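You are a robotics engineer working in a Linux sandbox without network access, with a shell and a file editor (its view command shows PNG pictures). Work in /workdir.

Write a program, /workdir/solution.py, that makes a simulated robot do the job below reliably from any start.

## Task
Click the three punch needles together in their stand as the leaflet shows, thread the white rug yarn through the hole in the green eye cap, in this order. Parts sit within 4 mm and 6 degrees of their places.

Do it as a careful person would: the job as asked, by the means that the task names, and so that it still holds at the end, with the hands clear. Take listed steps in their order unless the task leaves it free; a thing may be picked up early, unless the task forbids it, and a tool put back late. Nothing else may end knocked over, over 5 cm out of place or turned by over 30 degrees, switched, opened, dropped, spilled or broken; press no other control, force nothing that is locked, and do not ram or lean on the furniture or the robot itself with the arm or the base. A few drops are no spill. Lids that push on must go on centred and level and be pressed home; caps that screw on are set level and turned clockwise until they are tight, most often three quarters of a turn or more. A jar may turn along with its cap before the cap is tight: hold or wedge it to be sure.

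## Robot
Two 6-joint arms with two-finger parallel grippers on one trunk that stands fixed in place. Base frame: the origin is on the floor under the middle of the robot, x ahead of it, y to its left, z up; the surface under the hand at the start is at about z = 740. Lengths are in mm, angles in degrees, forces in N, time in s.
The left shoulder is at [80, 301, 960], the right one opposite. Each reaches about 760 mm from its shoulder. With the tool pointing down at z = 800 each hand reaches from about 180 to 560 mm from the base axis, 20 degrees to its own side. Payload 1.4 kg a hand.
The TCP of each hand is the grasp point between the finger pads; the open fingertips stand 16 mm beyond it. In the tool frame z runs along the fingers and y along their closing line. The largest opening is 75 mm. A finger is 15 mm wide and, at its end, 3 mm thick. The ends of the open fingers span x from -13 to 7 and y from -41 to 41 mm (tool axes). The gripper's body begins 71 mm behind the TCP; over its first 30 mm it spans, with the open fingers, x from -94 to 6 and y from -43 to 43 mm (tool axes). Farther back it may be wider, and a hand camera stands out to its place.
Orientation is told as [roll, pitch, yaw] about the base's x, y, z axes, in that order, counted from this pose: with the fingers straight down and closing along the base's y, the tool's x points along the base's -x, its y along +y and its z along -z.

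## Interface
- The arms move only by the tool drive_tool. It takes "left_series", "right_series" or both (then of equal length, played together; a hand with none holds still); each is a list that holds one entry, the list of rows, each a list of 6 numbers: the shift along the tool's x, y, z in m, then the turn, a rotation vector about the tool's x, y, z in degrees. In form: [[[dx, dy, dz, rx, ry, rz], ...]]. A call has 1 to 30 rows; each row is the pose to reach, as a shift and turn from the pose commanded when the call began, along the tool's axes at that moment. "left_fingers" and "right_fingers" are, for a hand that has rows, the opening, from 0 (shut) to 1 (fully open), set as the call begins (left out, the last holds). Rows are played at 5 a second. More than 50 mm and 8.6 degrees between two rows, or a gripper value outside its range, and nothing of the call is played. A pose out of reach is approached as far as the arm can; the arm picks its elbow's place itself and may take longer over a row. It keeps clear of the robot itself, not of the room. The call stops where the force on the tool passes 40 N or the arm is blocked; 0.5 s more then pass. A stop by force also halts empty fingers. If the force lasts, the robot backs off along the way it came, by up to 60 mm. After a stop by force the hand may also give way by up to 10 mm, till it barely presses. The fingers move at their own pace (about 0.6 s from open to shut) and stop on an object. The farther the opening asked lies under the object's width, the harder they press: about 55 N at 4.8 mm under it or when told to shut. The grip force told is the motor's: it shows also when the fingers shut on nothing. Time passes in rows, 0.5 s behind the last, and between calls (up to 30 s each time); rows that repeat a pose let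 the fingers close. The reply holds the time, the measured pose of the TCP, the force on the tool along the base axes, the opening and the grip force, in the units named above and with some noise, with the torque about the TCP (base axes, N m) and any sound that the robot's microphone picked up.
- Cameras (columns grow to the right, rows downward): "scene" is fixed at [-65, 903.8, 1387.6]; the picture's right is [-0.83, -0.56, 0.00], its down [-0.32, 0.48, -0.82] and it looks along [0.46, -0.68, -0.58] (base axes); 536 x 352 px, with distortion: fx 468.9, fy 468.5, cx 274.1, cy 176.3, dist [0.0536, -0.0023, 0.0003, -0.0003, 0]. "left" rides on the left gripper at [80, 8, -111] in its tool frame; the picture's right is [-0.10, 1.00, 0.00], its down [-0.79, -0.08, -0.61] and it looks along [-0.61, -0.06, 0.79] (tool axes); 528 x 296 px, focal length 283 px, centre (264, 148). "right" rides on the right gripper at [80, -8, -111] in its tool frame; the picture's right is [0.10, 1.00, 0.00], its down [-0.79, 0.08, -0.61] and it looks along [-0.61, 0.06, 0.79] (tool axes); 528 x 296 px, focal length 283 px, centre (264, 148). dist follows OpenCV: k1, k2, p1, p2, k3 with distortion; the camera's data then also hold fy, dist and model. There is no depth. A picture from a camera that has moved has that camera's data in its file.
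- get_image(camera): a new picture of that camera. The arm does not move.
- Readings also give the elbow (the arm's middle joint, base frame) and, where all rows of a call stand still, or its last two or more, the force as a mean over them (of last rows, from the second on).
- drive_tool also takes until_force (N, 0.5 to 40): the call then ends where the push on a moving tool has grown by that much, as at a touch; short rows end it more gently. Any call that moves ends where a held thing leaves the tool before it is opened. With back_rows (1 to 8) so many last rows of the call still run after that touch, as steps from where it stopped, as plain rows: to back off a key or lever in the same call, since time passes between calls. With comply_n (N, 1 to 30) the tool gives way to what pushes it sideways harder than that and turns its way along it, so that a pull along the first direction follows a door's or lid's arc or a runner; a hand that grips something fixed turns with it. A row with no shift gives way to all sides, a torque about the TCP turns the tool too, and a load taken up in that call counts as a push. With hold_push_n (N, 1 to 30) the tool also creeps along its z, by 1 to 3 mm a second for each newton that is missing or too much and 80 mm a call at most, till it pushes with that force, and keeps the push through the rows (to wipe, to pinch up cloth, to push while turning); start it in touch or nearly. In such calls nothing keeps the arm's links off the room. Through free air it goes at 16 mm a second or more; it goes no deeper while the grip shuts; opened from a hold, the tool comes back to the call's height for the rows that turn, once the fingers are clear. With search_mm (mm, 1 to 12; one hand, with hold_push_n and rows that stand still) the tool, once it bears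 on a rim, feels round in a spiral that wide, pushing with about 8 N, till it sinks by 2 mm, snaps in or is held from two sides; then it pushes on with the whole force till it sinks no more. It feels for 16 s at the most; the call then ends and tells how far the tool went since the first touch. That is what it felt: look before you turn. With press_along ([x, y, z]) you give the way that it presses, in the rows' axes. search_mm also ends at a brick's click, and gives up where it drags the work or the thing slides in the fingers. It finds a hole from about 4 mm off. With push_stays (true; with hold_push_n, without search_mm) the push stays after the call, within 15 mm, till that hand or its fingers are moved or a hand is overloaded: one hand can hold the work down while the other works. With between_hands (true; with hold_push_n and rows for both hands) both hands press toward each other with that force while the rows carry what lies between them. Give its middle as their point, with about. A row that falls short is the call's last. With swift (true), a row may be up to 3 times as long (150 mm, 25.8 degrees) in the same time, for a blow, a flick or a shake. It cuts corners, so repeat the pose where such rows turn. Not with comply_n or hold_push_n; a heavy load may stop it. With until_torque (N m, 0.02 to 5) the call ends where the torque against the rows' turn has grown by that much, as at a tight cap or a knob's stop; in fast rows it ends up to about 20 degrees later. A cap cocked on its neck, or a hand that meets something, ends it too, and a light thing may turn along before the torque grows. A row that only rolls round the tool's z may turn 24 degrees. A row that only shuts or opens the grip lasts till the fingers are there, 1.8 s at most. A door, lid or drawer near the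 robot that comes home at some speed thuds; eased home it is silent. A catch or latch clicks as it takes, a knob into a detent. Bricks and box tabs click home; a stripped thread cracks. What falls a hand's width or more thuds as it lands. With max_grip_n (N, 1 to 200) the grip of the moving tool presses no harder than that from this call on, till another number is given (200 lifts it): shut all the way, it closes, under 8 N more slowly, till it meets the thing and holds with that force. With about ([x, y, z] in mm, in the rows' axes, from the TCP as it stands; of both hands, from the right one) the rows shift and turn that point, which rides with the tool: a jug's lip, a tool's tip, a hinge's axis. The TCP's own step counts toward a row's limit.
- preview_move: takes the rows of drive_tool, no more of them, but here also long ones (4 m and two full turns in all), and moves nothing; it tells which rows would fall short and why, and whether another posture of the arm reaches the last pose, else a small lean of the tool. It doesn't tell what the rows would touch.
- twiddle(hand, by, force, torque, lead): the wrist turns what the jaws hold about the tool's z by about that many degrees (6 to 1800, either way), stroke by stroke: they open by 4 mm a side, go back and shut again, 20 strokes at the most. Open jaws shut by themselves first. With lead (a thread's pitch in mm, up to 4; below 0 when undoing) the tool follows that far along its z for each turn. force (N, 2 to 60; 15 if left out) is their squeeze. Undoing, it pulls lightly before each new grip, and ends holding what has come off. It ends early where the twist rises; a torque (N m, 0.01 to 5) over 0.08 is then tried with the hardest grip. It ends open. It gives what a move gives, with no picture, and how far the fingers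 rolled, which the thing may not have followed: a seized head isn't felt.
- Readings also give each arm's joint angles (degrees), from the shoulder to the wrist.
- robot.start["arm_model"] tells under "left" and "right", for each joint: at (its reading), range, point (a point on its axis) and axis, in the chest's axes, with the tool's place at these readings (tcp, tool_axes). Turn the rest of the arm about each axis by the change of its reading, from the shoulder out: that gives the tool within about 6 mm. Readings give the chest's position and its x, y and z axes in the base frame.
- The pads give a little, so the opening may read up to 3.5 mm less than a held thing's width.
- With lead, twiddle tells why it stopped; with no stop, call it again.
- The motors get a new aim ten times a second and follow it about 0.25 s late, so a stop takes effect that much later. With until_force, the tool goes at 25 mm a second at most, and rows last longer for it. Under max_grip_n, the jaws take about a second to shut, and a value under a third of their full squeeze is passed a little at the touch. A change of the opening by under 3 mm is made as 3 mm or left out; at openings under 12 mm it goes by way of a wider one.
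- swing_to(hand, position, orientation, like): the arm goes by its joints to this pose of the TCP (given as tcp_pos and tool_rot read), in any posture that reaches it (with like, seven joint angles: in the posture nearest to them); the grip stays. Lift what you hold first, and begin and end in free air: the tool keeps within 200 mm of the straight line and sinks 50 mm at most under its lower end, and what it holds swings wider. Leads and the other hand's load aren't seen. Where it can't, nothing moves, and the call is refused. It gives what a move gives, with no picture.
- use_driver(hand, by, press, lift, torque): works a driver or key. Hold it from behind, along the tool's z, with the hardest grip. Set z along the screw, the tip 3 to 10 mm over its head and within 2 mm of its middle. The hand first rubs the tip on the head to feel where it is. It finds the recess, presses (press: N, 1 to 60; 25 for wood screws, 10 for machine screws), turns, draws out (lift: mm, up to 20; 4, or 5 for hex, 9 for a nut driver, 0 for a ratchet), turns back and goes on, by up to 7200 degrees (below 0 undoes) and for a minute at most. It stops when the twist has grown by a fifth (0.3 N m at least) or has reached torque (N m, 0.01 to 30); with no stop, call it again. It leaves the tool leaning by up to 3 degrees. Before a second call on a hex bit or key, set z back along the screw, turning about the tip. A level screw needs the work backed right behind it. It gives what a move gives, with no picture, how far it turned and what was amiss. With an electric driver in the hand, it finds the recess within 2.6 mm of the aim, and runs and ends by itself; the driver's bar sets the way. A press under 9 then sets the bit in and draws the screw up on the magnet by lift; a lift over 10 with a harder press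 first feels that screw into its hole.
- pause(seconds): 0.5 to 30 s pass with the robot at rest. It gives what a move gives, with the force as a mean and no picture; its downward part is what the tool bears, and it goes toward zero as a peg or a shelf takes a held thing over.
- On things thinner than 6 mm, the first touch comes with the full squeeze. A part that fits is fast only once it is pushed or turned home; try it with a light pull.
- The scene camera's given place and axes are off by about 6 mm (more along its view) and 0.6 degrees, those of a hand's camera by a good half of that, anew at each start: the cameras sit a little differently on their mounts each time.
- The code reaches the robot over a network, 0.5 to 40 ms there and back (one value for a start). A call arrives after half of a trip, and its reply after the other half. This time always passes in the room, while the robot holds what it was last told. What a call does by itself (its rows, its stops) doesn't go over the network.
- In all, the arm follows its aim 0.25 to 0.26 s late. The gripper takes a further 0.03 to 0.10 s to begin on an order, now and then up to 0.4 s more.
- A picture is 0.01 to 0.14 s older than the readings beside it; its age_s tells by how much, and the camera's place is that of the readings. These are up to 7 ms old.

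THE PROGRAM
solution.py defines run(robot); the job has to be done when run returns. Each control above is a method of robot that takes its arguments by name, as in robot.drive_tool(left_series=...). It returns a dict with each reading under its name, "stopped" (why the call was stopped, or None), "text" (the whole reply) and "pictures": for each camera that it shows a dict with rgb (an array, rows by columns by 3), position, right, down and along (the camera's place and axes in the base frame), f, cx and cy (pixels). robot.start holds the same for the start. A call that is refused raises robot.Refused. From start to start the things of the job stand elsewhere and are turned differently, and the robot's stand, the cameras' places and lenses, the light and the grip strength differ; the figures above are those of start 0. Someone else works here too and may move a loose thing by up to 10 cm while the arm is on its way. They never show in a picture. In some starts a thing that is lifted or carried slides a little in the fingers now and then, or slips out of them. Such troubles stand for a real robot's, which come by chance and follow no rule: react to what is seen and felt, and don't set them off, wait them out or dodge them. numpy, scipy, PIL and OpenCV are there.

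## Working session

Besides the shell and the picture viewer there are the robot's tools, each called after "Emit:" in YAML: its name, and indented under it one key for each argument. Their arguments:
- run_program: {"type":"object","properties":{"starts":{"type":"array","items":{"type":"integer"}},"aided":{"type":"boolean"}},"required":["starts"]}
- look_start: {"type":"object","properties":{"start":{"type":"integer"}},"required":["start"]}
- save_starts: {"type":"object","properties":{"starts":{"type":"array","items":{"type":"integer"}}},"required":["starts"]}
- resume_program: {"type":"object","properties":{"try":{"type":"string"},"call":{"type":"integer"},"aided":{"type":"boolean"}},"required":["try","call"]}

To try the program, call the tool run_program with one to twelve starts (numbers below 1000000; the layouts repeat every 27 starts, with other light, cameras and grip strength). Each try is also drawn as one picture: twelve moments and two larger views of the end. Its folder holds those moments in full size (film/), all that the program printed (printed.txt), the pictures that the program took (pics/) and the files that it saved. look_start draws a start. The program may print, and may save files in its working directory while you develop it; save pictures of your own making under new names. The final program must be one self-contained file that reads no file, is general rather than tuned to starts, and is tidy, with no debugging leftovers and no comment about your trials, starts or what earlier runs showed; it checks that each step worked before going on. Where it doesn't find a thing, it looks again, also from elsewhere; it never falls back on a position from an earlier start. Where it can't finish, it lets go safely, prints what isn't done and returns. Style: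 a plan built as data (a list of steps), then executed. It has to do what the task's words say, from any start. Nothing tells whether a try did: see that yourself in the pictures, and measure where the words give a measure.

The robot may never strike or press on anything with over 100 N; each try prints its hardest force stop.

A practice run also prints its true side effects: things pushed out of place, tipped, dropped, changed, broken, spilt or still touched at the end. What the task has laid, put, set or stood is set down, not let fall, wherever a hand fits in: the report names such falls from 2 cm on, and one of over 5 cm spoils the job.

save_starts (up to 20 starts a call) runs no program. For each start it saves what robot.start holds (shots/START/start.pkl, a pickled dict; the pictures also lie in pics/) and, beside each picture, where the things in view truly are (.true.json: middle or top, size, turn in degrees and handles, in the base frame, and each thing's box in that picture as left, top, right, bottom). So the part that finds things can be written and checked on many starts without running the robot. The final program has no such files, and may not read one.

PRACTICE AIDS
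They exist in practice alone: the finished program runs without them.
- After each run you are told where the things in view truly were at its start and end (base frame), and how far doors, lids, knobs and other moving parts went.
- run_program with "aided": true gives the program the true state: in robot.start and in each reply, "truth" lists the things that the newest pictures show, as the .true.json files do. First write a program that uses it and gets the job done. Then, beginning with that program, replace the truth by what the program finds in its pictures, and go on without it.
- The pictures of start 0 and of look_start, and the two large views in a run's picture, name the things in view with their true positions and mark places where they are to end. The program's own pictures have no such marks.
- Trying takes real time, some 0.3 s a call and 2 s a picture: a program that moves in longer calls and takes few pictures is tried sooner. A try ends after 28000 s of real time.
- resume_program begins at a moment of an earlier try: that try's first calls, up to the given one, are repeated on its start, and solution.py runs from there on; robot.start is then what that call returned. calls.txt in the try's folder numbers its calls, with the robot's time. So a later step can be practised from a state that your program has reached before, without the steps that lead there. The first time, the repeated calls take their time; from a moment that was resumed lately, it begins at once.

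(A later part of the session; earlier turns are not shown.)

```bash
cd /workdir; cat src/p8_a* src/p8_survey.py
```

```text
# ---------------------------------------------------------------- the furniture, seen in plan

PLAN_STEP, PLAN_CORNER = 2.5, np.array([180.0, -520.0])
PLAN = np.stack(np.meshgrid(np.arange(PLAN_CORNER[0], 960, PLAN_STEP), np.arange(PLAN_CORNER[1], 760, PLAN_STEP)), -1)
INLAND = np.all((PLAN > [280, -300]) & (PLAN < [760, 590]), -1)  # clear of the edges of the table
REST_SIZE, PEG_TOP, PEG_SPACING = np.array([160.0, 60.0, 10.0]), 21.0, 50.0
SKEIN_SIZE = np.array([147.0, 78.0, 70.0])
LEAFLET_WIDTH, LEAFLET_LENGTH, LEAFLET_LEAN = 420.0, 328.0, 36.0


def plan_points(height):
    return np.concatenate([PLAN, np.full(PLAN.shape[:2] + (1,), height)], -1)


def in_plan(picture, image, height, shapes=()):
    """An image of a picture laid onto a level, and how much each cell of it counts."""
    points = plan_points(height)
    coarse = points[1::3, 1::3]
    seen = picture.shows(coarse, 3)
    seen[seen] = ~hidden_by(shapes, pos(picture.place), coarse[seen])
    way = pos(picture.place) - coarse
    weight = cv2.erode(seen.astype(np.float32), np.ones((3, 3))) * np.clip(350 * way[..., 2] / norm(way) ** 2, 0, 1) ** 3
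    return lookup(image, picture.project(points)), cv2.resize(weight.astype(np.float32), PLAN.shape[1::-1])


def paleness(picture):
    """From 0 for wood to 1 for what is white or grey."""
    rgb = cv2.GaussianBlur(picture.rgb, (0, 0), 1.0)
    warmth = (rgb[..., 0] - rgb[..., 2]) / (rgb.max(-1) + 25)
    wood = np.percentile(warmth[rgb.max(-1) > 90], 80)
    return np.clip(2.2 - 3 * warmth / max(wood, 0.25), 0, 1) * np.clip(rgb.max(-1) / 30 - 2, 0, 1)


def pale_plan(pictures, height):
    """From -1 where some picture shows wood to 1 where all show something pale; 0 where none shows anything."""
    total = weights = 0
    for picture in pictures:
        pale, weight = in_plan(picture, paleness(picture), height)
        weight = weight * (2.5 - 1.5 * pale)
        total, weights = total + weight * (2 * pale - 1), weights + weight
    return total / (weights + 0.02)


def edge_plan(pictures, height, shapes):
    """Where the pictures agree on edges at a level, by their doubled angle, and on dark dots."""
    total = weights = 0
    for picture in pictures:
        shade, weight = in_plan(picture, np.log(picture.rgb[..., 1] + 15), height, shapes)
        gx, gy = (cv2.Sobel(shade, cv2.CV_32F, k, 1 - k, scale=1 / 4) for k in (1, 0))
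        power = gx**2 + gy**2 + 0.15**2
        dots = np.clip(cv2.morphologyEx(shade, cv2.MORPH_BLACKHAT, np.ones((5, 5))), 0, 1)
        total = total + weight[..., None] * np.dstack([(gx**2 - gy**2) / power, 2 * gx * gy / power, dots])
        weights = weights + weight[..., None]
    return cv2.GaussianBlur(total / (weights + 0.15), (0, 0), 0.7)


def polish(score, start, sizes, rng):
    """Climb from start to better values by random steps; score rates many values at once."""
    best = np.array(start, float)
    for scale in (1, 0.7, 0.5, 0.3, 0.2):
        trials = best + rng.normal(size=(40, len(best))) * sizes * scale * (np.arange(40) > 0)[:, None]
        scores = score(trials)
        best = trials[scores.argmax()]
    return best, scores.max()


def match_plan(maps, points, weights, yaws, rng, allowed=True):
    """The level pose at which a pattern of points, with weights(yaw) for each map, fits best, and its score."""
    reach = int(norm(points).max() / PLAN_STEP) + 2
    best = (-math.inf,)
    for yaw in yaws:
        kernel = np.zeros((2 * reach + 1, 2 * reach + 1, maps.shape[2]), np.float32)
        columns, rows = np.round(points @ about(2, yaw)[:2, :2].T / PLAN_STEP).astype(int).T + reach
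        np.add.at(kernel, (rows, columns), weights(yaw))
        fit = sum(cv2.filter2D(maps[..., k], -1, kernel[..., k], borderType=cv2.BORDER_CONSTANT)
                  for k in range(maps.shape[2])) * allowed
        best = max(best, (fit.max(), *PLAN.reshape(-1, 2)[fit.argmax()], yaw))

    def score(trials):
        spots = points @ np.swapaxes(about(2, trials[:, 2])[:, :2, :2], 1, 2) + trials[:, None, :2]
        values = lookup(maps, (spots - PLAN_CORNER) / PLAN_STEP).reshape(len(trials), len(points), -1)
        return np.sum(values * weights(best[3]), (1, 2))

    (x, y, yaw), fit = polish(score, best[1:], [2, 2, 1.5], rng)
    return pose(about(2, yaw), [x, y, TABLE]), fit


def spot_leaflet(pictures, rng):
    """The middle of the leaflet's foot, with x pointing behind it: pale inside its corners, wood outside."""
    across, back = (grid.ravel() for grid in np.meshgrid(np.arange(-235.0, 236, 5), np.arange(-27.5, 30, 5)))
    inside = (back > 0) & (np.abs(across) < LEAFLET_WIDTH / 2)
    weight = np.where(inside, 1, -1) * np.where(np.abs(np.abs(across) - LEAFLET_WIDTH / 2) < 26, 3, 1) / (8 + np.abs(back))
    return match_plan(pale_plan(pictures, TABLE)[..., None], np.column_stack([back, across]),
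                      lambda yaw: weight[:, None] / np.abs(weight).sum(), range(-60, 61, 3), rng, PLAN[..., 0] > 450)


def leaflet_shapes(foot):
    sheet = foot @ pose(about(1, LEAFLET_LEAN), np.zeros(3))
    return [Box(sheet @ at(15, 0, LEAFLET_LENGTH / 2), np.array([36, LEAFLET_WIDTH + 16, LEAFLET_LENGTH + 12])),
            Box(foot @ at(205, 0, 0), np.array([400, LEAFLET_WIDTH + 16, 40]))]


def mark_border(cell, spots):
    """Other people's things stand farther left than any spot where one of the job has been: low at first, then higher."""
    cell.border = max(cell.border, *np.array(spots)[:, 1])
    cell.furniture["beyond"] = [Box(at(650, cell.border + gap + 200, TABLE), np.array([600, 400, 2 * height]))
                                for gap, height in ((62, 56), (110, 110))]


def spot_board(pictures, size, dotted, shapes, rng):
    """A wooden board by the edges of its top and the row of dots on it."""
    sides = [(np.linspace(-length / 2, length / 2, int(length / 3)), side * width / 2, k)
             for k, (length, width) in enumerate((size[:2], size[1::-1])) for side in (-1, 1)]
    rim = np.array([((a, b), (b, a))[k] + (90 * (1 - k),) for run, b, k in sides for a in run])
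    dots = np.array([(x, 0) for x in (-PEG_SPACING, 0, PEG_SPACING)])

    def weights(yaw):
        edges = heading(2 * (rim[:, 2] + yaw)) * (1 + (rim[:, 2:] == 0))
        return np.vstack([edges / np.sum(norm(edges)), np.tile([0, 0, dotted / 3], (3, 1))])

    allowed = INLAND & (np.min([shape.distance(plan_points(TABLE + 5)) for shape in shapes], 0) > 15)
    maps = edge_plan(pictures, TABLE + size[2], shapes)
    return match_plan(maps, np.vstack([rim[:, :2], dots]), weights, range(0, 180, 3), rng, allowed)


def spot_skein(pictures, shapes, rng):
    """The skein by its plan at half its height: pale inside, wood round it."""
    pale = np.minimum(pale_plan(pictures, TABLE + 35), pale_plan(pictures, TABLE + 50))
    length, width, _ = SKEIN_SIZE
    points = np.array(list(itertools.product(np.arange(-100.0, 101, 5), repeat=2)))
    out = np.hypot(np.maximum(np.abs(points[:, 0]) - (length - width) / 2, 0), points[:, 1]) - width / 2
    inside, outside = points[out < -3], points[(out > 5) & (out < 25)]
    weights = np.concatenate([np.full((len(some), 1), sign / len(some)) for some, sign in ((inside, 0.5), (outside, -0.5))])
    allowed = np.min([shape.distance(plan_points(TABLE + 35)) for shape in shapes], 0) > 25
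    return match_plan(pale[..., None], np.vstack([inside, outside]), lambda yaw: weights, range(0, 180, 10), rng, allowed)


def spot_furniture(cell, pictures):
    """Find what the arms must keep off."""
    furniture, solid = {}, [STAND.shape(cell.place("stand"))]
    foot, fit = spot_leaflet(pictures, cell.rng)
    furniture["leaflet"] = leaflet_shapes(foot)
    solid += furniture["leaflet"]
    place, fit1 = spot_skein(pictures, solid, cell.rng)
    furniture["skein"] = [Box(place @ at(z=SKEIN_SIZE[2] / 2), SKEIN_SIZE + 6)]
    solid += furniture["skein"]
    place, fit2 = spot_board(pictures, BLOCK_SIZE, 1.0, solid, cell.rng)
    furniture["point block"] = [Box(place @ at(z=BLOCK_SIZE[2] / 2), BLOCK_SIZE + [2, 2, 0])]
    solid += furniture["point block"]
    place, fit3 = spot_board(pictures, REST_SIZE, 0.0, solid, cell.rng)
    furniture["handle rest"] = [Box(place @ at(z=REST_SIZE[2] / 2), REST_SIZE + [2, 2, 0])]
    furniture["handle rest"] += [Rod(carry(place, [x, 0, 0]), carry(place, [x, 0, PEG_TOP - 5]), 6)
                                 for x in (-PEG_SPACING, 0, PEG_SPACING)]
    cell.fits = fit, fit1, fit2, fit3
    return furniture
# ---------------------------------------------------------------- surveying the table

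WORK_AREA = np.array(list(itertools.product(np.arange(230.0, 800, 30), np.arange(-430.0, 700, 30), [TABLE])))


def view_worth(cameras, points, gap, boxes):
    """How well each camera pose would show each point past some boxes and fingers with a gap, from 0 to 1."""
    local = carry(inverse(cameras), points)
    across, down = (np.moveaxis(local[..., :2] / np.maximum(local[..., 2:], 1), -1, 0))
    clear = (np.abs(across) < 0.88) & (down > -0.48) & (down < np.minimum(np.abs(np.abs(across) - gap / 290) - 0.18, 0.3))
    for box in boxes:
        clear &= ~box.hides(pos(cameras), points)
    steep = (pos(cameras)[:, None, 2] - points[:, 2]) / norm(local)
    return clear * np.clip(380 / norm(local), 0, 1) ** 2 * np.clip(2.2 * steep - 0.9, 0, 1)


def sweep(cell, points, wants, count, distances=(280, 400), hands=HANDS, together=False, boxes=()):
    """Take pictures from the postures that best show the wanted points, bit by bit or all together."""
    options = [cell.viewpoints(hand, points, distances, (0, 45), 8000, cell.shapes()) for hand in hands]
    owner = np.repeat(hands, [len(q) for q, _ in options])
    q, cameras = (np.concatenate(part) for part in zip(*options))
    gap, chosen = max(cell.arms[hand].gap for hand in hands), []
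    worth = np.vstack([view_worth(some, points, gap, boxes) for some in np.array_split(cameras, 20)], dtype=np.float32)
    if together:
        worth *= np.mean(worth > 0, 1, keepdims=True) ** 6
    for _ in range(min(count, len(q))):
        apart = [np.minimum(1, 0.3 + norm(q[:, 3:] - q[k, 3:]) / 90) * (norm(pos(cameras) - pos(cameras[k])) > 60)
                 for k in chosen]
        chosen.append(np.argmax(worth @ wants * np.min(apart + [np.ones(len(q))], 0)))
        wants *= 1 - 0.6 * worth[chosen[-1]]
    pictures = []
    for hand in sorted(set(owner[chosen]), key=lambda hand: -norm(cell.arms[hand].q - PARK)):
        cell.park(OTHER[hand])
        own = [k for k in chosen if owner[k] == hand]
        while own:
            own.sort(key=lambda k: -norm(q[k] - cell.arms[hand].q))
            cell.go(str(hand), q[own.pop()])
            pictures.append(cell.look(str(hand)))
    return pictures


def searches(cell, near):
    """Ever more pictures: round a place, if there is one, then behind what stands about, then of the whole table."""
    boxes = [cell.shape("stand"), *cell.furniture["point block"], *cell.furniture["skein"]]
    spots = plan_points(TABLE + 4)[::6, ::6].reshape(-1, 3)
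    gaps = np.min([box.distance(spots) for box in boxes], 0)
    nooks = spots[(gaps > 4) & (gaps < 34)]
    areas = [(nooks[nooks[:, 0] > np.median(nooks[:, 0])], 7), (WORK_AREA, 12), (nooks, 10), (WORK_AREA, 12)]
    if near is not None and (around := (norm((spots - near)[:, :2]) < 135) & (gaps > 4)).any():
        areas.insert(0, (spots[around], 5))
    pictures = []
    for points, count in areas:
        for arm in cell.arms.values():
            arm.set_fingers(0)
        pictures = pictures[-12:] + sweep(cell, points, np.ones(len(points)), count, (220, 380), boxes=boxes)
        yield pictures


def fit_mount(pictures, guess, doubt):
    """Where a camera sits on its gripper, from the outline of the fingers; the guess is good to about doubt."""
    told = [picture.place for picture in pictures]
    for picture in pictures:
        picture.place, picture.screens = np.eye(4), []
    seams = {round(picture.gap): finger_seam(picture.gap) for picture in pictures}

    def trace(place, span):
        return [Edges(picture, place, [seams[round(picture.gap)]], span) for picture in pictures]

    tool, _ = fit_outline(trace, inverse(guess), information(*[doubt] * 3, 0.4, 0.4, 0.4) * len(pictures) / 2,
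                          np.geomspace(4.5 * doubt, 2, 6))
    for picture, place in zip(pictures, told):
        picture.place = place
    return inverse(tool)


def spot_stand(picture):
    """The stand's sighting in a picture that shows all three rings, however far off the camera's place is."""
    rings, eye, best = [], pos(picture.place), None
    for colour in COLOURS:
        spots = [(picture.on_level(centre, STAND_TOP), area) for centre, area in picture.blobs(colour)]
        rings.append([spot for spot, area in spots if 300 < true_area(picture, spot, area) < 1500])
    for red, blue, green in itertools.product(*rings):
        if abs(norm(green - red) - 150) < 35 and norm((red + green) / 2 - blue) < 12:
            middle = eye + (blue - eye) * 150 / norm(green - red)
            guess = pose(about(2, bearing(green - red)), middle) @ at(y=-HOLES["blue"][1])
            place, (edges,) = fit_outline(lambda place, span: [STAND.trace(picture, place, span)], guess,
                                          information(10, 10, 15, 5, 5, 5), (6, 5, 3, 2))
            sighting = Sighting(edges, place)
            if sighting.hits > max(70, 0.6 * sighting.looked) and (best is None or sighting.hits > best.hits):
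                best = sighting
    return best


def true_area(picture, spot, pixels):
    """The area square to the line of sight of so many pixels at a spot."""
    local = picture.local(spot)
    return pixels * local[2] ** 3 / norm(local) / picture.f[0] ** 2


def level(place, height):
    """The upright pose nearest to a place, at a height."""
    return pose(about(2, bearing(rot(place)[:, 0])), [*pos(place)[:2], height])


def resting_poses(part):
    """The ways a part may stand, lie or lean on the table or hang on the point block."""
    tilts = {"point": (90, 76, 106), "handle": (93, 82, 103), "cap": (90, 135)}[part.kind]
    axes = [heading(h) * math.sin(math.radians(t)) + UP * math.cos(math.radians(t))
            for t in tilts for h in range(0, 360, 12 if part.kind != "cap" else 30)]
    poses = pose(frame_along(np.array(axes)), np.zeros(3))
    poses[:, 2, 3] = TABLE - part.lowest(poses)
    heights = [-part.stages[0, 0]] + [BLOCK_SIZE[2] + 7] * (part.kind == "point")
    return np.array([*(at(z=TABLE + height) for height in heights), *poses])


def colour_match(part, places, pictures):
    """For each place, the matching less the mismatching area of the part's colours, and the area in view."""
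    gain, area, views = np.zeros(len(places)), np.zeros(len(places)), 1e-9
    for picture in pictures:
        weight = min(1, 350 / norm(picture.local(pos(places[0])))) ** 2
        views += weight
        for drum in part.drums:
            points, areas = drum.patches()
            points, areas = carry(places, points), areas @ np.swapaxes(rot(places), -1, -2)
            facing = np.maximum(np.sum(areas * unit(pos(picture.place) - points), -1), 0) * weight
            facing *= picture.shows(points[0].mean(0))
            match = picture.sample(drum.colour, points) - (0.2 if drum.colour == "grey" else 0.4)
            gain += np.sum(facing * np.maximum(match, picture.sample("black", points) - 1.05), -1)
            area += facing.sum(-1)
    return gain / views, area / views


def likely_poses(part, picture, pixel, pictures, rng):
    """Gain, area and place of the resting pose behind a pixel that best explains the colours, and of its reverse."""
    def match(places):
        gains, areas = colour_match(part, places, pictures)
        return gains - 40 * (part.kind == "cap") * (places[:, 2, 2] < 0.9), areas

    def polished(place):
        for size in (1.4, 1, 0.6, 0.35):
            jitter = rng.normal(size=(30, 3)) * size * (np.arange(30) > 0)[:, None]
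            trials = pose(about(2, 6 * jitter[:, 2]) @ rot(place), pos(place) + jitter * [2.5, 2.5, 0])
            gains, areas = match(trials)
            place = trials[gains.argmax()]
        return gains.max(), areas[gains.argmax()], place

    places = resting_poses(part)
    places[:, :3, 3] = picture.on_level(np.tile(pixel, (len(places), 1)), places[:, 2, 3])
    results = [polished(places[k]) for k in np.argsort(-match(places)[0])[:1 if part.kind == "cap" else 3]]
    best = max(results, key=lambda result: result[0])
    pivot = at(*carry(best[2], part.middles()[0]))
    return [best] if best[2][2, 2] > 0.9 else [best, polished(rolled(pivot, 180) @ inverse(pivot) @ best[2])]


def on_work_area(cell, spot):
    """Whether a spot on the table is before the robot and not behind the leaflet."""
    hidden = [shape.distance(spot) < -3 for shape in cell.furniture.get("leaflet", [])[1:]]
    return norm(WORK_AREA - spot).min() < 70 and not any(hidden)


def spot_parts(cell, pictures, names):
    """Search the pictures for loose parts; gives the place of each that is found."""
    taken = [name for name in cell.known() if name not in names]
    shapes = [THINGS[name].shape(cell.place(name)) for name in taken] + cell.screens()
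    found = {}
    for colour in {PARTS[name].colour for name in names}:
        own = [THINGS[name].shape(cell.place(name)) for name in taken if THINGS[name].colour in (colour, "")]
        blobs = [(area, picture, centre) for picture in pictures for centre, area in picture.blobs(colour)]
        tried, offers = [], []
        for area, picture, centre in sorted(blobs, key=lambda blob: -blob[0]):
            spots = picture.on_level(np.tile(centre, (4, 1)), TABLE + np.array([9.0, 20, 34, 47]))
            if (not 90 < true_area(picture, spots[0], area) < 900 or norm(spots[0] - pos(picture.place)) > 750
                    or not on_work_area(cell, spots[0]) or any(norm(spots - spot).min() < 9 for spot in tried) or any(s.distance(spots).min() < 3 for s in own)):
                continue
            views = [[view for view in pictures if view.shows(spot, 6)
                      and not hidden_by(shapes, pos(view.place), spot[None])[0]] for spot in spots]
            around = np.array([(0, 0, 0), *(4 * heading(np.arange(0, 360, 60)))])
            support = [np.mean([view.sample(colour, spot + around).max() for view in seen] or [0])
                       for spot, seen in zip(spots, views)]
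            if max(support) < 0.55:
                continue
            k = int(np.argmax(np.array(support) - [0, 0.05, 0.1, 0.1]))
            tried.append(spots[k])
            near = sorted(views[k], key=lambda view: norm(view.local(spots[k])))[:5]
            fits = [(*fit, part) for part in PARTS.values() if part.colour == colour
                    for fit in likely_poses(part, picture, centre, near, cell.rng)]
            for gain, seen_area, guess, part in fits:
                if part.name in names and gain > max(0.75 * max(fit[0] for fit in fits), 0.12 * seen_area):
                    place, share = refine_part(part, guess, near, shapes)
                    offers.append((share + gain / seen_area, part.name, place, share))
        for _, name, place, share in sorted(offers, key=lambda offer: -offer[0]):
            apart = all(norm(pos(place) - pos(other)) > 10 for other in found.values())
            if name not in found and share > 0.45 and apart:
                found[name] = place
    return found


def refine_part(part, guess, pictures, shapes):
    """Fit a part's outline in several pictures; gives its place and the share of its outline that is seen."""
    place, traced = fit_outline(lambda place, span: [part.trace(view, place, span, shapes) for view in pictures],
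                                guess, information(3, 3, 3, 5, 5, 1), (4, 3, 2))
    return place, sum(edges.hits(place) for edges in traced) / max(20, sum(edges.looked for edges in traced))


def lying(part, spots, bearings):
    """Poses in which a part rests flat on the table: a cap upright, the others on their sides."""
    tilt, height = {"point": (90, 8), "handle": (92.5, 13), "cap": (0, 6.5)}[part.kind]
    return pose(about(2, bearings + 90) @ about(0, tilt), spots * [1, 1, 0] + (TABLE + height) * UP)


def resting(part, place, tolerance=3.0):
    """A place set onto the table where it nearly lies flat there, with the spread of its errors."""
    axis = rot(place)[:, 2]
    flat = lying(part, pos(place), bearing(axis))
    if angle_between(axis, rot(flat)[:, 2]) < (30 if part.kind == "cap" else 5) and abs(flat[2, 3] - place[2, 3]) < tolerance:
        return flat, (3, 3, 0.05, 0.05, 0.05, 0.01) if part.kind == "cap" else (3, 0.1, 3, 0.4, 4, 0.01)
    return pose(frame_along(axis), pos(place)), (3, 3, 3, 4, 4, 0.01)


def calibrate(cell, pictures):
    """Find the stand, the furniture and the parts in the survey's pictures, and with them the errors of the arms.

    The first round lets the arms' own motion tell where their cameras sit; the second begins from there.
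    """
    belief = cell.belief
    own = {hand: [picture for picture in pictures if picture.camera == hand] for hand in HANDS}
    for hand in HANDS:
        belief.mounts[hand] = fit_mount(own[hand], cell.told_mounts[hand], 3.3)
    belief.reset_arms(5.0)
    for picture in pictures:
        cell.situate(picture)
    views = [(picture, {"stand": sighting}) for picture in pictures if (sighting := spot_stand(picture))]
    if len({picture.camera for picture, _ in views}) < len(HANDS):
        raise Trouble("the stand is not in sight of both hands")
    stand = level(views[0][0].place @ views[0][1]["stand"].relative, STAND_TOP)
    belief.put("stand", stand, (60, 60, 0.2, 0.1, 0.1, 15))
    belief.absorb(views, 1.5, 6)
    for first in (True, False):
        for picture in pictures:
            cell.situate(picture)
        cell.furniture = {"leaflet": leaflet_shapes(spot_leaflet(pictures, cell.rng)[0])}
        for name, place in spot_parts(cell, pictures, list(PARTS)).items():
            belief.put(name, *resting(PARTS[name], place, 5))
        views = [(picture, cell.sightings(picture)[0]) for picture in pictures]
        for hand in () if first else HANDS:
            belief.mounts[hand] = fit_mount(own[hand], nudge(belief.error(hand, "flange")) @ belief.mounts[hand], 1.3)
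        belief.reset_arms(5.0 * first)
        belief.put("stand", level(cell.place("stand"), STAND_TOP), (20, 20, 0.2, 0.1, 0.1, 5))
        for name in set(cell.known()) & set(PARTS):
            belief.loosen(name, np.where(np.diag(belief.cov)[belief.slots[name]] > 4, 8, 0))
        belief.absorb(views, 1.2, 6)
    for picture in pictures:
        cell.situate(picture)
    cell.furniture = spot_furniture(cell, pictures)
    cell.yarn = spot_yarn(pictures, [cell.shape("stand")])
    spots = [pos(cell.place(name)) for name in cell.known()] + [pos(shapes[0].place) for shapes in cell.furniture.values()]
    mark_border(cell, [*spots, *carry(cell.furniture["point block"][0].place, BLOCK_SIZE * [[-0.5], [0.5]])])
    cell.span = np.minimum(np.min(spots, 0) + [25, 0, 0], pos(stand) - [110, 200, 0]), np.minimum(np.max(spots, 0), 620)
    return views


def take_survey(cell):
    """Pictures of the whole table, and by each hand of the stand, with open and with shut fingers."""
    for hand in HANDS:
        cell.park(hand)
        cell.arms[hand].set_fingers(0)
    x, y, _ = WORK_AREA.T
    pictures = sweep(cell, WORK_AREA, np.where((x < 760) & (y > -350) & (y < 660), 1, 0.3), 14)
    seen = [(sighting.hits, picture.place @ sighting.relative) for picture in pictures if (sighting := spot_stand(picture))]
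    if not seen:
        raise Trouble("the stand is not to be found")
    rings = STAND.middles()[::2, None] + 35 * heading(np.arange(0, 360, 60))
    rings = carry(max(seen, key=lambda pair: pair[0])[1], rings.reshape(-1, 3))
    for hand, opening in itertools.product(sorted(HANDS, key=lambda hand: hand != pictures[-1].camera), (0, FULL_GAP)):
        cell.arms[hand].set_fingers(opening)
        pictures += sweep(cell, rings, np.ones(len(rings)), 2, (260, 450), (hand,), together=True)
    return pictures


def survey(cell):
    """Learn where everything is."""
    calibrate(cell, take_survey(cell))


def find_stand(cell):
    """Find the stand anew by its rings, with what stands in it, if the latest pictures have missed it."""
    if not cell.stand_misses:
        return
    last = cell.place("stand")
    with cell.supposing([Box(last, STAND_SIZE + [200, 200, 230])]):
        points = carry(last, cell.rng.uniform(-1, 1, (150, 3)) * [190, 130, 0])
        pictures = sweep(cell, points, np.ones(len(points)), 5, (300, 480))
    plans = [in_plan(picture, np.dstack([picture.likeness(colour) for colour in COLOURS]), STAND_TOP) for picture in pictures]
    maps = sum(image * weight[..., None] for image, weight in plans) / (0.02 + sum(weight for _, weight in plans))[..., None]
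    ring = heading(np.arange(0, 360, 15))[:, :2]
    points = np.vstack([HOLES[colour] + radius * ring for colour in COLOURS for radius in (14, 23)])
    weights = np.repeat(np.kron(np.eye(3), [[1], [-0.6]]), len(ring), 0)
    place, _ = match_plan(maps, points, lambda yaw: weights, bearing(rot(last)[:, 0]) + np.arange(-45, 46, 3), cell.rng)
    cell.belief.put("stand", level(place, STAND_TOP), (3, 3, 0.2, 0.1, 0.1, 2))
    views = [(picture, cell.sightings(picture)[0]) for picture in pictures]
    if sum("stand" in found for _, found in views) < 2:
        cell.belief.put("stand", last, (3, 3, 0.2, 0.1, 0.1, 2))
        raise Trouble("the stand is not to be found")
    cell.belief.absorb(views, 1.0, 4)
    cell.stand_misses = 0


def note_parts(cell, pictures, name):
    """Look for a part in pictures, along with any of its colour whose place is not known."""
    names = [other for other in PARTS if other == name or other not in cell.known()]
    found = spot_parts(cell, pictures, names)
    for other, place in found.items():
        for mistaken in cell.known():
            if mistaken in PARTS and cell.parent(mistaken) is None and norm(pos(cell.place(mistaken)) - pos(place)) < 12:
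                cell.forget(mistaken)
        cell.belief.put(other, *resting(PARTS[other], place))
    if found:
        cell.belief.absorb([(picture, cell.sightings(picture, list(found))[0]) for picture in pictures], 1.0, 4)
        mark_border(cell, [pos(place) for place in found.values()])
    return name in found


def from_elsewhere(picture, target):
    """A rating of lines of sight that likes those far from the one of a picture."""
    return lambda sights: np.minimum(angle_between(sights, target - pos(picture.place)) / 35, 1) ** 2


def confirm_part(cell, name):
    """Make a loose part out afresh in two close pictures, or forget it."""
    target = pos(cell.place(name))
    pictures = [cell.view(target, (0, 40))]
    pictures.append(cell.view(target, (0, 50), (pictures[0].camera,), from_elsewhere(pictures[0], target)))
    if note_parts(cell, pictures, name) and norm(pos(cell.place(name)) - target) < 45:
        return True
    if name in cell.known():
        cell.forget(name)
    return False


def locate(cell, name):
    """Find a loose part: where it was, round there, or anywhere on the table."""
    if name in cell.known() and confirm_part(cell, name):
        return
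    for pictures in searches(cell, cell.last_seen.get(name)):
        if note_parts(cell, pictures, name) and confirm_part(cell, name):
            return
    raise Trouble(f"the {name} is not to be found")
```

```bash
cd /workdir; cat dev/full.py dev/rec.py dev/trace.py dev/ck.py dev/t_shove.py
```

```text
def show_line(cell,pics,line,tag):
    ims=[]
    for p in pics:
        u=np.round(np.clip(p.project(line[len(line)//2]),0,p.size)).astype(int);h=45;s=3
        im=cv2.copyMakeBorder(p.rgb.clip(0,255).astype(np.uint8)[...,::-1],300,300,300,300,0)
        im=cv2.resize(im[u[1]+300-h:u[1]+300+h,u[0]+300-h:u[0]+300+h],None,fx=s,fy=s,interpolation=cv2.INTER_CUBIC)
        ring=np.vstack([carry(cell.place(n),EYE_CENTRE*UP+EYE_RADIUS*heading(np.arange(0,360,45.))[:,[2,0,1]]) for n in cell.known() if n.endswith('cap')])
        for P,c in ((line[::2],(0,0,255)),(ring,(0,255,255))):
            for v in p.project(P): cv2.circle(im,tuple(int(x) for x in np.round(np.clip((v-u+h+.5)*s-.5,-999,999))),1,c,-1)
        ims.append(im)
    cv2.imwrite(f'y{SHOT[0]:03d}_{tag}.png',np.vstack(ims+[0*ims[0]]*(3-len(ims))))
CELL=[None]
def instrument():
    trace_all(['survey','locate','confirm_part','note_parts','read_eye','close_on','pick','lay_down','seat','check_place','make_handy','set_in_place','click','plan_press','square_eye','eye_error','find_yarn','pinch_yarn','lay_yarn','take_yarn','beyond_eye','feed_yarn','draw_yarn','leave_yarn','take_over','recover','put_aside','find_stand','check_eye'])
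    g=globals()
    def after(name,fn):
        old=g[name]
        def new(*a,**k):
            r=old(*a,**k);fn(r,*a);return r
        g[name]=new
    ind=lambda *a:log('  '*DEPTH[0],*a)
    after('trace_end',lambda r,pics,root,*a:(show_line(CELL[0],pics,r,'trace'),ind('trace',len(r),f'{length_of(r):.0f}mm',carry(inverse(root),r[[0,len(r)//2,-1]]).round(1).tolist())))
    after('plan_feed',lambda r,cell,hand,held:ind('feed',hand,round(r[0],2),None if r[1] is None else ('out' if r[1]@eye_of(cell)[:3,0]>0 else 'in',round(angle_between(r[2][:,2],-UP)))))
    after('eye_error',lambda r,cell,n:ind('eye error',round(r,1)))
    after('best_direct',lambda r,*a:ind('direct',r.hand,r.pitch,r.roll,round(r.score,2)))
    after('find_yarn',lambda r,cell:ind('yarn end',cell.yarn[0].round(),'dir',round(bearing(cell.yarn[0]-point_along(cell.yarn,40))),'len',round(length_of(cell.yarn))))
    after('beyond_eye',lambda r,*a:ind('beyond',None if r is None else round(length_of(r))))
    cal=g['calibrate']
    def calibrate(cell,pics):
        keep=[dict(p.__dict__,rgb=p.rgb.astype(np.uint8),maps={}) for p in pics];pickle.dump(keep,open('survey.pkl','wb'));del keep
        cal(cell,pics);log('known',len(cell.known()),'missing',set(THINGS)-set(cell.known()),'furniture',list(cell.furniture),np.round(cell.fits,2),'yarn',None if cell.yarn is None else (cell.yarn[0].round(),round(length_of(cell.yarn))))
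    g['calibrate']=calibrate
    def stepped(fn):
        def call(cell,*a):
            checkpoint(cell,f'{cell.robot.n:04d}',[(s.words,s.done,s.failures) for s in PLANNED[0]]);return fn(cell,*a)
        return call
    for n in ('make_handy','set_in_place','click','square_eye','take_yarn','feed_yarn','draw_yarn','check_eye'): g[n]=stepped(g[n])
    ex=g['execute']
    def execute(cell,plan): PLANNED[0]=plan;CELL[0]=cell;return ex(cell,plan)
    g['execute']=execute
PLANNED=[[]];real_run=run
def print(*a):
    if not a[0].startswith('Not done'): log('PRINT',*a)
def run(robot):
    import builtins
    robot=Recorder(robot);instrument();t=time.process_time()
    try:
        if RESUME:
            cell,done=restore(robot,RESUME);plan=[Step("look the table over",survey,done=True)]+make_plan(cell)
            for s in plan: s.done=any(w==s.words and d for w,d,_ in done)
            FIX(cell);execute(cell,plan)
        else: real_run(robot)
    except Exception: log(traceback.format_exc());builtins.print(traceback.format_exc()[-200:])
    left=[s.words for s in PLANNED[0] if not s.done]
    msg=f'END calls {robot.n} t {robot.last["time"]:.0f} cpu {time.process_time()-t:.0f} fails {sum(s.failures for s in PLANNED[0])} left {len(left)} {left[:1]}';log(msg);builtins.print(msg)
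RESUME=None
def FIX(cell): pass
import pickle,sys,time,traceback
sys.path.insert(0,'/workdir/dev')
class Recorder:
    """Logs every call and reply to rec.pkl."""
    def __init__(self,robot):
        self._r=robot;self.start=robot.start;self.Refused=robot.Refused;self._f=open('rec.pkl','wb');self.n=0
        pickle.dump(('start',{},dict(robot.start)),self._f)
    def __getattr__(self,name):
        def call(**kw):
            r=getattr(self._r,name)(**kw);self.n+=1;self.last=r
            pickle.dump((name,kw,dict(r,pictures=None)),self._f);self._f.flush();return r
        return call
LOG=[None]
def log(*a):
    if LOG[0] is None: LOG[0]=open('log.txt','w')
    with np.printoptions(precision=2,suppress=True,linewidth=220): __import__("builtins").print(*a,file=LOG[0],flush=True)
class Pick(pickle.Pickler):
    def persistent_id(self,o):
        if isinstance(o,type) and globals().get(o.__name__) is o and o.__module__==Cell.__module__: return 'class:'+o.__name__
        if isinstance(o,Recorder): return 'robot'
class Unpick(pickle.Unpickler):
    def persistent_load(self,k): return self.robot if k=='robot' else globals()[k[6:]]
def checkpoint(cell,name,extra=None):
    with open(f'ck_{name}.pkl','wb') as f: Pick(f).dump((cell.robot.n,cell,extra))
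    log('checkpoint',name,'call',cell.robot.n)
def restore(robot,path):
    u=Unpick(open(path,'rb'));u.robot=robot;n,cell,extra=u.load()
    if robot is not None: robot.n=n
    return cell,extra
def tname(n): return 'needle stand' if n=='stand' else n.replace(' point',' needle point').replace(' handle',' needle handle').replace(' cap',' eye cap')
def centre_of(name,T):
    if name=='stand': return carry(T,[0,0,-23])
    st=THINGS[name].stages;return carry(T,[0,0,(st[:,0].min()+st[:,1].max())/2])
def overlay(cell,p,scale=2):
    im=cv2.resize(np.clip(p.rgb,0,255).astype(np.uint8),None,fx=scale,fy=scale,interpolation=cv2.INTER_CUBIC)
    for n in cell.known():
        T=cell.belief.place(n,p.postures)
        P=np.vstack([d.outline(carry(inverse(T),pos(p.place)))[0] for d in THINGS[n].drums]);P=carry(T,P);P=P[p.shows(P)]
        for u in p.project(P): cv2.circle(im,tuple(int(x) for x in np.round((u+.5)*scale-.5)),0,(255,255,0) if n in p.found else (255,0,255),-1)
    return im[...,::-1]
SHOT=[0]
def shot(cell,p,tag=''):
    SHOT[0]+=1;cv2.imwrite(f'o{SHOT[0]:03d}_{tag}.jpg',overlay(cell,p))
def truth_of(cell,name):
    for t in getattr(cell.robot,'last',{}).get('truth',[]) or []:
        if t['name']==tname(name): return t
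import copy
LOOKS=[None]
def keep_look(cell,B,p,n):
    if LOOKS[0] is None: LOOKS[0]=open('looks.pkl','wb')
    q=copy.copy(p);q.rgb=p.rgb.astype(np.uint8);q.maps={};q.found={}
    Pick(LOOKS[0]).dump((SHOT[0]+1,n,B,q,cell.furniture,{h:a.gap for h,a in cell.arms.items()},cell.robot.last.get('truth')));LOOKS[0].flush()
DEPTH=[0];FOCUS=['']
def traced(fn,show=True):
    def call(*a,**k):
        args=[x for x in a if isinstance(x,(str,Grasp))];cell=a[0]
        if args and args[0] in THINGS: FOCUS[0]=args[0]
        log('  '*DEPTH[0]+f'>{fn.__name__}',*[f'{x.hand} p{x.pitch} r{x.roll:.0f} s{x.score:.2f} w{x.grip.width} o{x.grip.opening:.0f} d{x.grip.depth} k{x.grip.skew}' if isinstance(x,Grasp) else x for x in args],f'[call {cell.robot.n}]');DEPTH[0]+=1
        try: r=fn(*a,**k)
        except Trouble as e: log('  '*DEPTH[0]+'TROUBLE',e);raise
        finally: DEPTH[0]-=1
        if isinstance(r,Grasp): log('  '*DEPTH[0]+' ->',f'{r.hand} p{r.pitch} r{r.roll:.0f} s{r.score:.2f}')
        return r
    return call
def trace_all(names):
    for n in names: globals()[n]=traced(globals()[n])
    look=Cell.look
    def new_look(cell,hand,*a,**k):
        n=FOCUS[0];before=cell.place(n) if n in cell.known() else None
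        B=copy.deepcopy(cell.belief);p=look(cell,hand,*a,**k);keep_look(cell,B,p,n);shot(cell,p,n.replace(' ','_'));msg=''
        if before is not None:
            t=truth_of(cell,n);ts=truth_of(cell,'stand')
            if ts: GAUGE[0]=centre_of('stand',cell.place('stand'))-ts['centre']
            P=cell.place(n);s=p.found.get(n)
            msg=f"{n}: {'%d/%d'%(s.hits,s.looked) if s else '-'} moved {norm(pos(P)-pos(before)):.1f}"
            if t: msg+=f" err {np.round(centre_of(n,P)-GAUGE[0]-t['centre'],1)} tilt {angle_between(P[:3,2],UP):.0f}/{t['tilt']} yaw {t['yaw']:.0f} z {t['centre'][2]:.0f}"
        log('  '*DEPTH[0]+f'look {SHOT[0]} {hand[0]} found {len(p.found)} missed {p.missed}',msg);return p
    Cell.look=new_look
    lean=Arm.lean
    def new_lean(arm,force,goal,point):
        try: lean(arm,force,goal,point)
        finally: log('  '*DEPTH[0]+f'lean {force} f',arm.force.round(1),'is',(-arm.miss(goal,point)).round(1),'lead',(arm.aim-arm.motor).round(1),'snaps',arm.snaps)
    Arm.lean=new_lean
    creep=Arm.creep
    def new_creep(arm,goal,point=(0,0,0),*a,**k):
        q=arm.q;creep(arm,goal,point,*a,**k)
        if VERBOSE[0]: log('  '*DEPTH[0]+'creep',(-arm.miss(goal,point)).round(1),'f',arm.force.round(1),'dq',(arm.q-q).round(1))
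    Arm.creep=new_creep
    fingers=Arm.set_fingers
    def new_fingers(arm,opening,**k):
        fingers(arm,opening,**k);log('  '*DEPTH[0]+f'fingers {arm.hand[0]} {opening} -> {arm.gap} f',arm.force.round(1))
    Arm.set_fingers=new_fingers
GAUGE=[np.zeros(3)];VERBOSE=[False]
from looks import *
import glob,plot,os
def ck(d,n=None):
    fs=sorted(glob.glob(f'/workdir/runs/{d}/ck_*.pkl'));f=fs[0] if n is None else [x for x in fs if int(x[-8:-4])<=n][-1]
    return Un(open(f,'rb')).load()[1]
def plan_image(cell,pics,s=None):
    for p in pics: cell.situate(p)
    tot=w=0
    for p in pics:
        im,k=in_plan(p,p.rgb,TABLE+5);k=k**3;tot=tot+im*k[...,None];w=w+k[...,None]
    im=cv2.resize((tot/(w+1e-9)).clip(0,255).astype(np.uint8)[...,::-1],None,fx=1.5,fy=1.5)
    px=lambda P:np.round(((np.asarray(P)[...,:2]-PLAN_CORNER)/PLAN_STEP+.5)*1.5).astype(np.int32)
    for n,shapes in list(cell.furniture.items())+[('stand',[cell.shape('stand')])]:
        for b in shapes:
            if isinstance(b,Box): cv2.polylines(im,[cv2.convexHull(px(carry(b.place,np.array(list(itertools.product((-.5,.5),repeat=3)))*b.size)))],True,{'leaflet':(255,0,0),'skein':(0,0,255),'point block':(0,160,0),'handle rest':(255,0,255)}.get(n,(0,255,255)),1)
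    for n in cell.known():
        if n in PARTS: cv2.circle(im,tuple(px(pos(cell.place(n)))),9,(0,0,0),1)
    if cell.yarn is not None: cv2.polylines(im,[px(cell.yarn)],False,(0,0,255),1);cv2.circle(im,tuple(px(cell.yarn[0])),4,(255,0,0),1)
    im=np.ascontiguousarray(np.rot90(im[:,::1][::-1],1)[:, :])
    if s is not None: cv2.putText(im,str(s),(5,20),0,.7,(0,0,255),2)
    return im
def draw_boxes(cell,p,names=None,scale=1.5):
    im=cv2.resize(p.rgb.clip(0,255).astype(np.uint8)[...,::-1],None,fx=scale,fy=scale,interpolation=cv2.INTER_CUBIC)
    C=np.array(list(itertools.product((-.5,.5),repeat=3)))
    for n,shapes in cell.furniture.items():
        if names and n not in names: continue
        for b in shapes:
            if not isinstance(b,Box): continue
            for a,c in itertools.combinations(C,2):
                if np.abs(a-c).sum()==1:
                    P=carry(b.place,np.linspace(a,c,80)*b.size);P=P[p.local(P)[:,2]>20]
                    for u in p.project(P): cv2.circle(im,tuple(int(x) for x in np.round(np.clip((u+.5)*scale-.5,-9999,9999))),1,{'leaflet':(255,0,0),'skein':(0,0,255),'point block':(0,160,0),'handle rest':(255,0,255)}.get(n,(0,255,255)),-1)
    return im
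def edge_crop(cell,p,n,half=40,scale=4):
    T=cell.belief.place(n,p.postures);o=OTHER[p.camera]
    sh=[THINGS[x].shape(cell.belief.place(x,p.postures)) for x in cell.known() if x!=n]+cell.screens()+arm_shapes(o,p.postures[o],cell.arms[o].tool,cell.arms[o].gap)
    s=cell.sight(p,n,cell.belief.doubts(p,[n])[n],sh);T=p.place@s.relative;th=cell.thing(n)
    E=th.trace(p,T,2,sh);c=carry(T,th.middles().mean(0));u=np.round(p.project(c)).astype(int);im=crop(p,c,half,scale)
    px=lambda v:tuple(int(x) for x in np.round((v-u+half+.5)*scale-.5))
    own=[] if th.stages is None else [Lathe(T,th.stages+[.4,-.4,-.8])]
    for d in th.drums:
        P=carry(T,d.outline(carry(inverse(T),pos(p.place)))[0]);P=P[p.shows(P,3)];P=P[~hidden_by(sh+own,pos(p.place),P)]
        for v in p.project(P): cv2.circle(im,px(v),1,(0,0,255),-1)
    for v,m in zip(p.project(carry(T,E.points)),E.misses(T)): cv2.circle(im,px(v),1,(0,255,0) if abs(m)<1.1 else (0,255,255),-1)
    cv2.putText(im,f'{s.hits}/{s.looked}',(3,14),0,.5,(255,255,255),1);return im
from t_why import *
def cases():
  for d,k,n in (('035_start10',68,'blue point'),('035_start14',23,'green point'),('035_start1',70,'blue point'),('035_start1',83,'blue point')):
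    for kk,nn,cell,p,T in looks(d):
        if kk==k+1: break
    c=ck(d,9999);c.belief=cell.belief;c.furniture=cell.furniture;c.clicked=set()
    for a in c.arms.values(): a.motor=PARK.copy();a.belief=c.belief;a.bumps=[]
    yield d,c,n
say=lambda g:f'{g[0].score:.2f} {g[0].hand[0]} w{g[0].grip.width} d{g[0].grip.depth} k{g[0].grip.skew} p{g[0].pitch}' if g else '---'
if __name__=='__main__':
  for d,c,n in cases():
    b=c.furniture['point block'][0];print(d,n,say(pick_grasps(c,n)),[(m,pos(c.place(m))[:2].round().tolist()) for m in c.known() if norm(pos(c.place(m))-pos(b.place))<150])
    for v in ((40,0),(-40,0),(0,40),(0,-40)):
        c.furniture['point block']=[Box(b.place@at(*v,0),b.size)];t=time.time()
        print('   ',spin(rot(b.place),[*v,0]).round(),say(pick_grasps(c,n)),round(time.time()-t,1))
    c.furniture['point block']=[];print('    none',say(pick_grasps(c,n)))
```

```bash
cd /workdir; cat src/pb*
```

```text
# ---------------------------------------------------------------- finding the yarn

YARN_LEVEL = TABLE + 1.5
YARN_STEP = 2.0  # between the points of a run that is traced in space
UNDECIDED = 0.28


def strands(picture, width):
    """From 0 to 1, where a picture shows the middle of a line about so many pixels wide that is whiter than its ground."""
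    rgb = cv2.GaussianBlur(picture.rgb, (0, 0), 0.25 * width)
    disc = cv2.getStructuringElement(cv2.MORPH_ELLIPSE, (2 * round(width) + 3,) * 2)
    blue, grey = (cv2.morphologyEx(image, cv2.MORPH_TOPHAT, disc) for image in (rgb[..., 2], rgb.min(-1) - 0.7 * rgb.max(-1)))
    line = np.maximum(blue, 1.6 * grey) * paleness(picture) ** 0.5
    line *= 1 - np.maximum(picture.likeness("green"), picture.likeness("blue"))
    middle = line / (cv2.dilate(line, np.ones((3, 3)), iterations=max(round(width / 3), 1)) + 1)
    return np.clip(2.5 * line / (rgb[..., 2] - blue + 25) - 0.15, 0, 1) * middle


def follow_strand(value, start, direction, step, most=1000.0):
    """Points along a line on the table, as far as value(points) shows it."""
    path, turns = [start], np.arange(-44.0, 45, 4)
    while len(path) * step < most:
        ways = heading(direction + turns)
        values = value(path[-1] + ways[:, None] * step * np.array([0.7, 1.2, 1.8, 2.5])[:, None])
        k = np.argmax(values.mean(-1) * (1 - (turns / 90) ** 2))
        if values[k].max() < 0.22:
            break
        path.append(path[-1] + step * ways[k])
        direction += turns[k]
    path = np.array(path)
    return path[:1 + max([0, *np.flatnonzero(value(path) > 0.22)])]


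def strand_through(value, seed, step):
    """The whole line that passes through a point."""
    directions = np.arange(0.0, 180, 10)
    probes = seed + heading(directions)[:, None] * step * np.linspace(-3, 3, 9)[:, None]
    direction = directions[value(probes).mean(-1).argmax()]
    return np.vstack([follow_strand(value, seed, direction + 180, step)[:0:-1], follow_strand(value, seed, direction, step)])


def spot_yarn(pictures, shapes):
    """The yarn on the table as a line of points that begins at its free end, or None."""
    total = weights = 0
    for picture in pictures:
        line, weight = in_plan(picture, strands(picture, 2.5), YARN_LEVEL, shapes)
        total, weights = total + weight**2 * line, weights + weight**2
    wood = pale_plan(pictures, TABLE) < -0.2
    plan = (total / (weights + 0.002) * (ndimage.uniform_filter(1.0 * wood, 9) > 0.3)).astype(np.float32)
    plan = np.pad(plan[1:-1, 1:-1], 1)

    def value(points):
        return lookup(plan, (points[..., :2] - PLAN_CORNER) / PLAN_STEP)

    fresh, ends = cv2.GaussianBlur(plan, (0, 0), 1.0), []
    while fresh.max() > 0.2:
        seed = plan_points(YARN_LEVEL).reshape(-1, 3)[fresh.argmax()]
        line = strand_through(value, seed, 4.0)
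        for node in np.round((line[:, :2] - PLAN_CORNER) / PLAN_STEP).astype(int):
            cv2.circle(fresh, tuple(map(int, node)), 3, 0, -1)
        for way in (line, line[::-1]) if len(line) > 20 else ():
            ahead = way[0] + heading(bearing(way[0] - way[3]) + np.arange(-60, 61, 15)) * np.array([[[10]], [[20]], [[30]]])
            clear = lookup(wood.astype(np.float32), (ahead[..., :2] - PLAN_CORNER) / PLAN_STEP).mean()
            ends.append((clear**2 * value(way).sum(), way))
    return max(ends, key=lambda end: end[0])[1] if ends else None


def point_along(line, distance):
    lengths = np.concatenate([[0], np.cumsum(norm(np.diff(line, axis=0)))])
    return np.stack([np.interp(distance, lengths, column) for column in line.T], -1)


def length_of(line):
    return norm(np.diff(line, axis=0)).sum()


def plain_evidence(picture, spot):
    """A function that tells from 0 to 1 how well a picture shows yarn at points near a spot on the table."""
    image = strands(picture, 3 * picture.f[0] / norm(picture.local(spot)))
    return lambda points: lookup(image, picture.project(points)) * picture.shows(points)


def realign(picture, line, distance):
    """A line on the table, shifted onto the yarn that a close picture shows round a distance along it."""
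    shifts = np.array(list(itertools.product(range(-12, 13), range(-12, 13), [0])))
    stretch = point_along(line, distance + np.arange(-24, 25, 2.0))
    fits = plain_evidence(picture, stretch[12])(stretch + shifts[:, None]).mean(-1)
    return line + shifts[np.argmax(fits / (1 + norm(shifts) / 30) - 0.1 * shifts.any(-1))]


def retrace(picture, line):
    """A line on the table as a close picture of its beginning shows it, or None."""
    near, seed, far = point_along(realign(picture, line, 27), [15, 27, 40])
    found = strand_through(plain_evidence(picture, seed), seed, 1.5)
    if length_of(found) < 35:
        return None
    k = norm(found - seed).argmin()
    found = found if np.gradient(found, axis=0)[k] @ (far - near) > 0 else found[::-1]
    return np.vstack([found, line[norm(line - found[-1]).argmin() + 2:]]) if norm(line - found[-1]).min() < 8 else found


def find_yarn(cell):
    """Trace the yarn from close above until its end stays where it was seen before."""
    near = None if cell.yarn is None else cell.yarn[0]
    guesses = (spot_yarn(pictures, [cell.shape("stand")]) for pictures in searches(cell, near))
    for line in itertools.chain([cell.yarn], guesses):
        for _ in range(4):
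            if line is None:
                break
            end, picture = line[0], cell.view(point_along(line, 15), (0, 25))
            line = retrace(picture, line)
            if line is not None and norm(line[0] - end) < 15 and picture.shows(line[0], 15):
                cell.yarn = line
                return
    raise Trouble("the end of the yarn is not to be found")


def sight_range(picture, shapes):
    """For every fourth pixel, how far it is to the first of some shapes."""
    rays = picture.ray(np.stack(np.meshgrid(*(np.arange(0, size + 4, 4) for size in picture.size)), -1))
    ranges = np.full(rays.shape[:-1], 40.0)
    for _ in range(24):
        ranges += np.maximum(clearance(pos(picture.place) + ranges[..., None] * rays, 0, shapes) - 1, 0)
    return ranges.astype(np.float32)


def yarn_evidence(cell, picture, spot):
    """A function that tells from 0 to 1 how well a picture shows yarn at points near a spot.

    Where they are hidden or lie before a pale ground, it is undecided.
    """
    width, other = 3 * picture.f[0] / norm(picture.local(spot)), OTHER[picture.camera]
    pale = cv2.blur(paleness(picture) * np.clip((picture.rgb.min(-1) - 60) / 100, 0, 1), (5 * round(width) + 1,) * 2)
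    image = np.maximum(strands(picture, width), np.clip(pale - 0.4, 0, UNDECIDED))
    shapes = arm_shapes(other, picture.postures[other], cell.belief.place(other, picture.postures), cell.arms[other].gap)
    ranges = sight_range(picture, shapes + [cell.shape(name) for name in cell.known() if name in PARTS])

    def value(points):
        pixels = picture.project(points)
        hidden = norm(points - pos(picture.place)) > lookup(ranges, pixels / 4) + 3
        return np.where(picture.shows(points), np.maximum(lookup(image, pixels), UNDECIDED * hidden), UNDECIDED)

    return value


def agreement(cell, pictures, spot):
    """The evidence of several pictures together: two have to show the yarn, and none may deny it."""
    evidence = [yarn_evidence(cell, picture, spot) for picture in pictures]

    def value(points):
        values = np.sort([shown(points) for shown in evidence], 0)
        return values[-2] * values[-1] ** 0.3 * np.prod(np.minimum(values[:-2] / UNDECIDED, 1) ** 0.5, 0)

    return value


def cone(*rings):
    """Directions round z, for each ring (angle, count) so many at that angle, and their angles."""
    angles, turns = np.vstack([np.column_stack([np.full(count, angle), np.arange(count) * 360 / count]) for angle, count in rings]).T
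    return (about(2, turns) @ about(0, angles))[..., 2], angles


def trace_yarn(value, starts, penalties, way, spread, longest):
    """The likeliest run of the yarn from one of some starts to its tip, setting out within an angle of a direction."""
    bends, angles = cone((0, 1), (9, 6), (24, 6))
    ways, off = cone(*((angle, 1 + angle // 3) for angle in range(0, spread + 1, 15)))
    paths, ways = np.repeat(starts, len(ways), 0)[:, None], np.tile(spin(frame_along(way), ways), (len(starts), 1))
    totals = -(penalties[:, None] + (off / 70) ** 2).ravel()
    best, dips = (totals.max(), paths[totals.argmax()]), np.zeros(len(totals))
    parents, costs = np.arange(len(totals)), 0
    while len(parents) and paths.shape[1] * YARN_STEP <= longest:
        tips = paths[parents, -1] + YARN_STEP * ways
        gains = YARN_STEP * (value(tips) - 0.33) - costs
        totals, dips = totals[parents] + gains, np.maximum(dips[parents] - gains, 0)
        order = np.argsort(-totals)[:4000]
        order = order[(dips[order] < 3) & (norm(paths[parents[order], :-4] - tips[order, None]) > 8).all(-1)]
        keep = order[np.sort(np.unique(np.round(np.hstack([tips / 0.9, ways / 0.3])[order]), True, axis=0)[1])[:600]]
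        paths, totals, dips = np.hstack([paths[parents[keep]], tips[keep, None]]), totals[keep], dips[keep]
        best = max([best, *zip(totals[:1], paths[:1])], key=lambda offer: offer[0])
        ways = np.einsum("nij,bj->nbi", frame_along(ways[keep]), bends).reshape(-1, 3)
        parents, costs = np.repeat(np.arange(len(keep)), len(bends)), np.tile((angles / 45) ** 2, len(keep))
    return best[1]


def patch(centre, way, reach):
    """Points of a disc square to a direction, and how far each is from its centre."""
    across = np.array(list(itertools.product(np.arange(-reach, reach + 0.1), np.arange(-reach, reach + 0.1), [0])))
    across = across[norm(across) <= reach]
    return centre + spin(frame_along(way), across), norm(across)


def watch(cell, spots, way, hands, pictures, count, keep_off=()):
    """Add pictures that show some spots along a direction from different sides, with nothing pale behind them."""
    pale, target, pictures = cell.furniture["leaflet"] + cell.furniture["skein"], spots.mean(0), list(pictures)
    screens = [cell.shape(name) for name in cell.known() if name in PARTS and name != EYED]
    screens += [shape for hand in HANDS if hand not in hands for shape in cell.arm_shapes(hand)]

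    def rate(sights):
        behind = target + sights[:, None] * np.arange(0.0, 330, 10)[:, None]
        before = spots[:, None, None] - sights[:, None] * np.geomspace(3, 200, 20)[:, None]
        worth = np.clip(clearance(behind, 0, pale, 25).min(-1) / 25, 0.1, 1) * (1 - (sights @ way) ** 2) ** 2
        worth *= np.clip(clearance(before, 0, screens, 3).min(-1) / 3, 0.03, 1).mean(0) ** 3
        for picture in pictures:
            normal = unit(np.cross(target - pos(picture.place), way))
            worth *= np.clip(np.abs(sights @ normal), 0.1, 0.85) ** (2 / len(pictures))
        return worth

    for _ in range(count):
        pictures.append(cell.view(target, (0, 70), hands, rate, keep_off))
    return pictures
```

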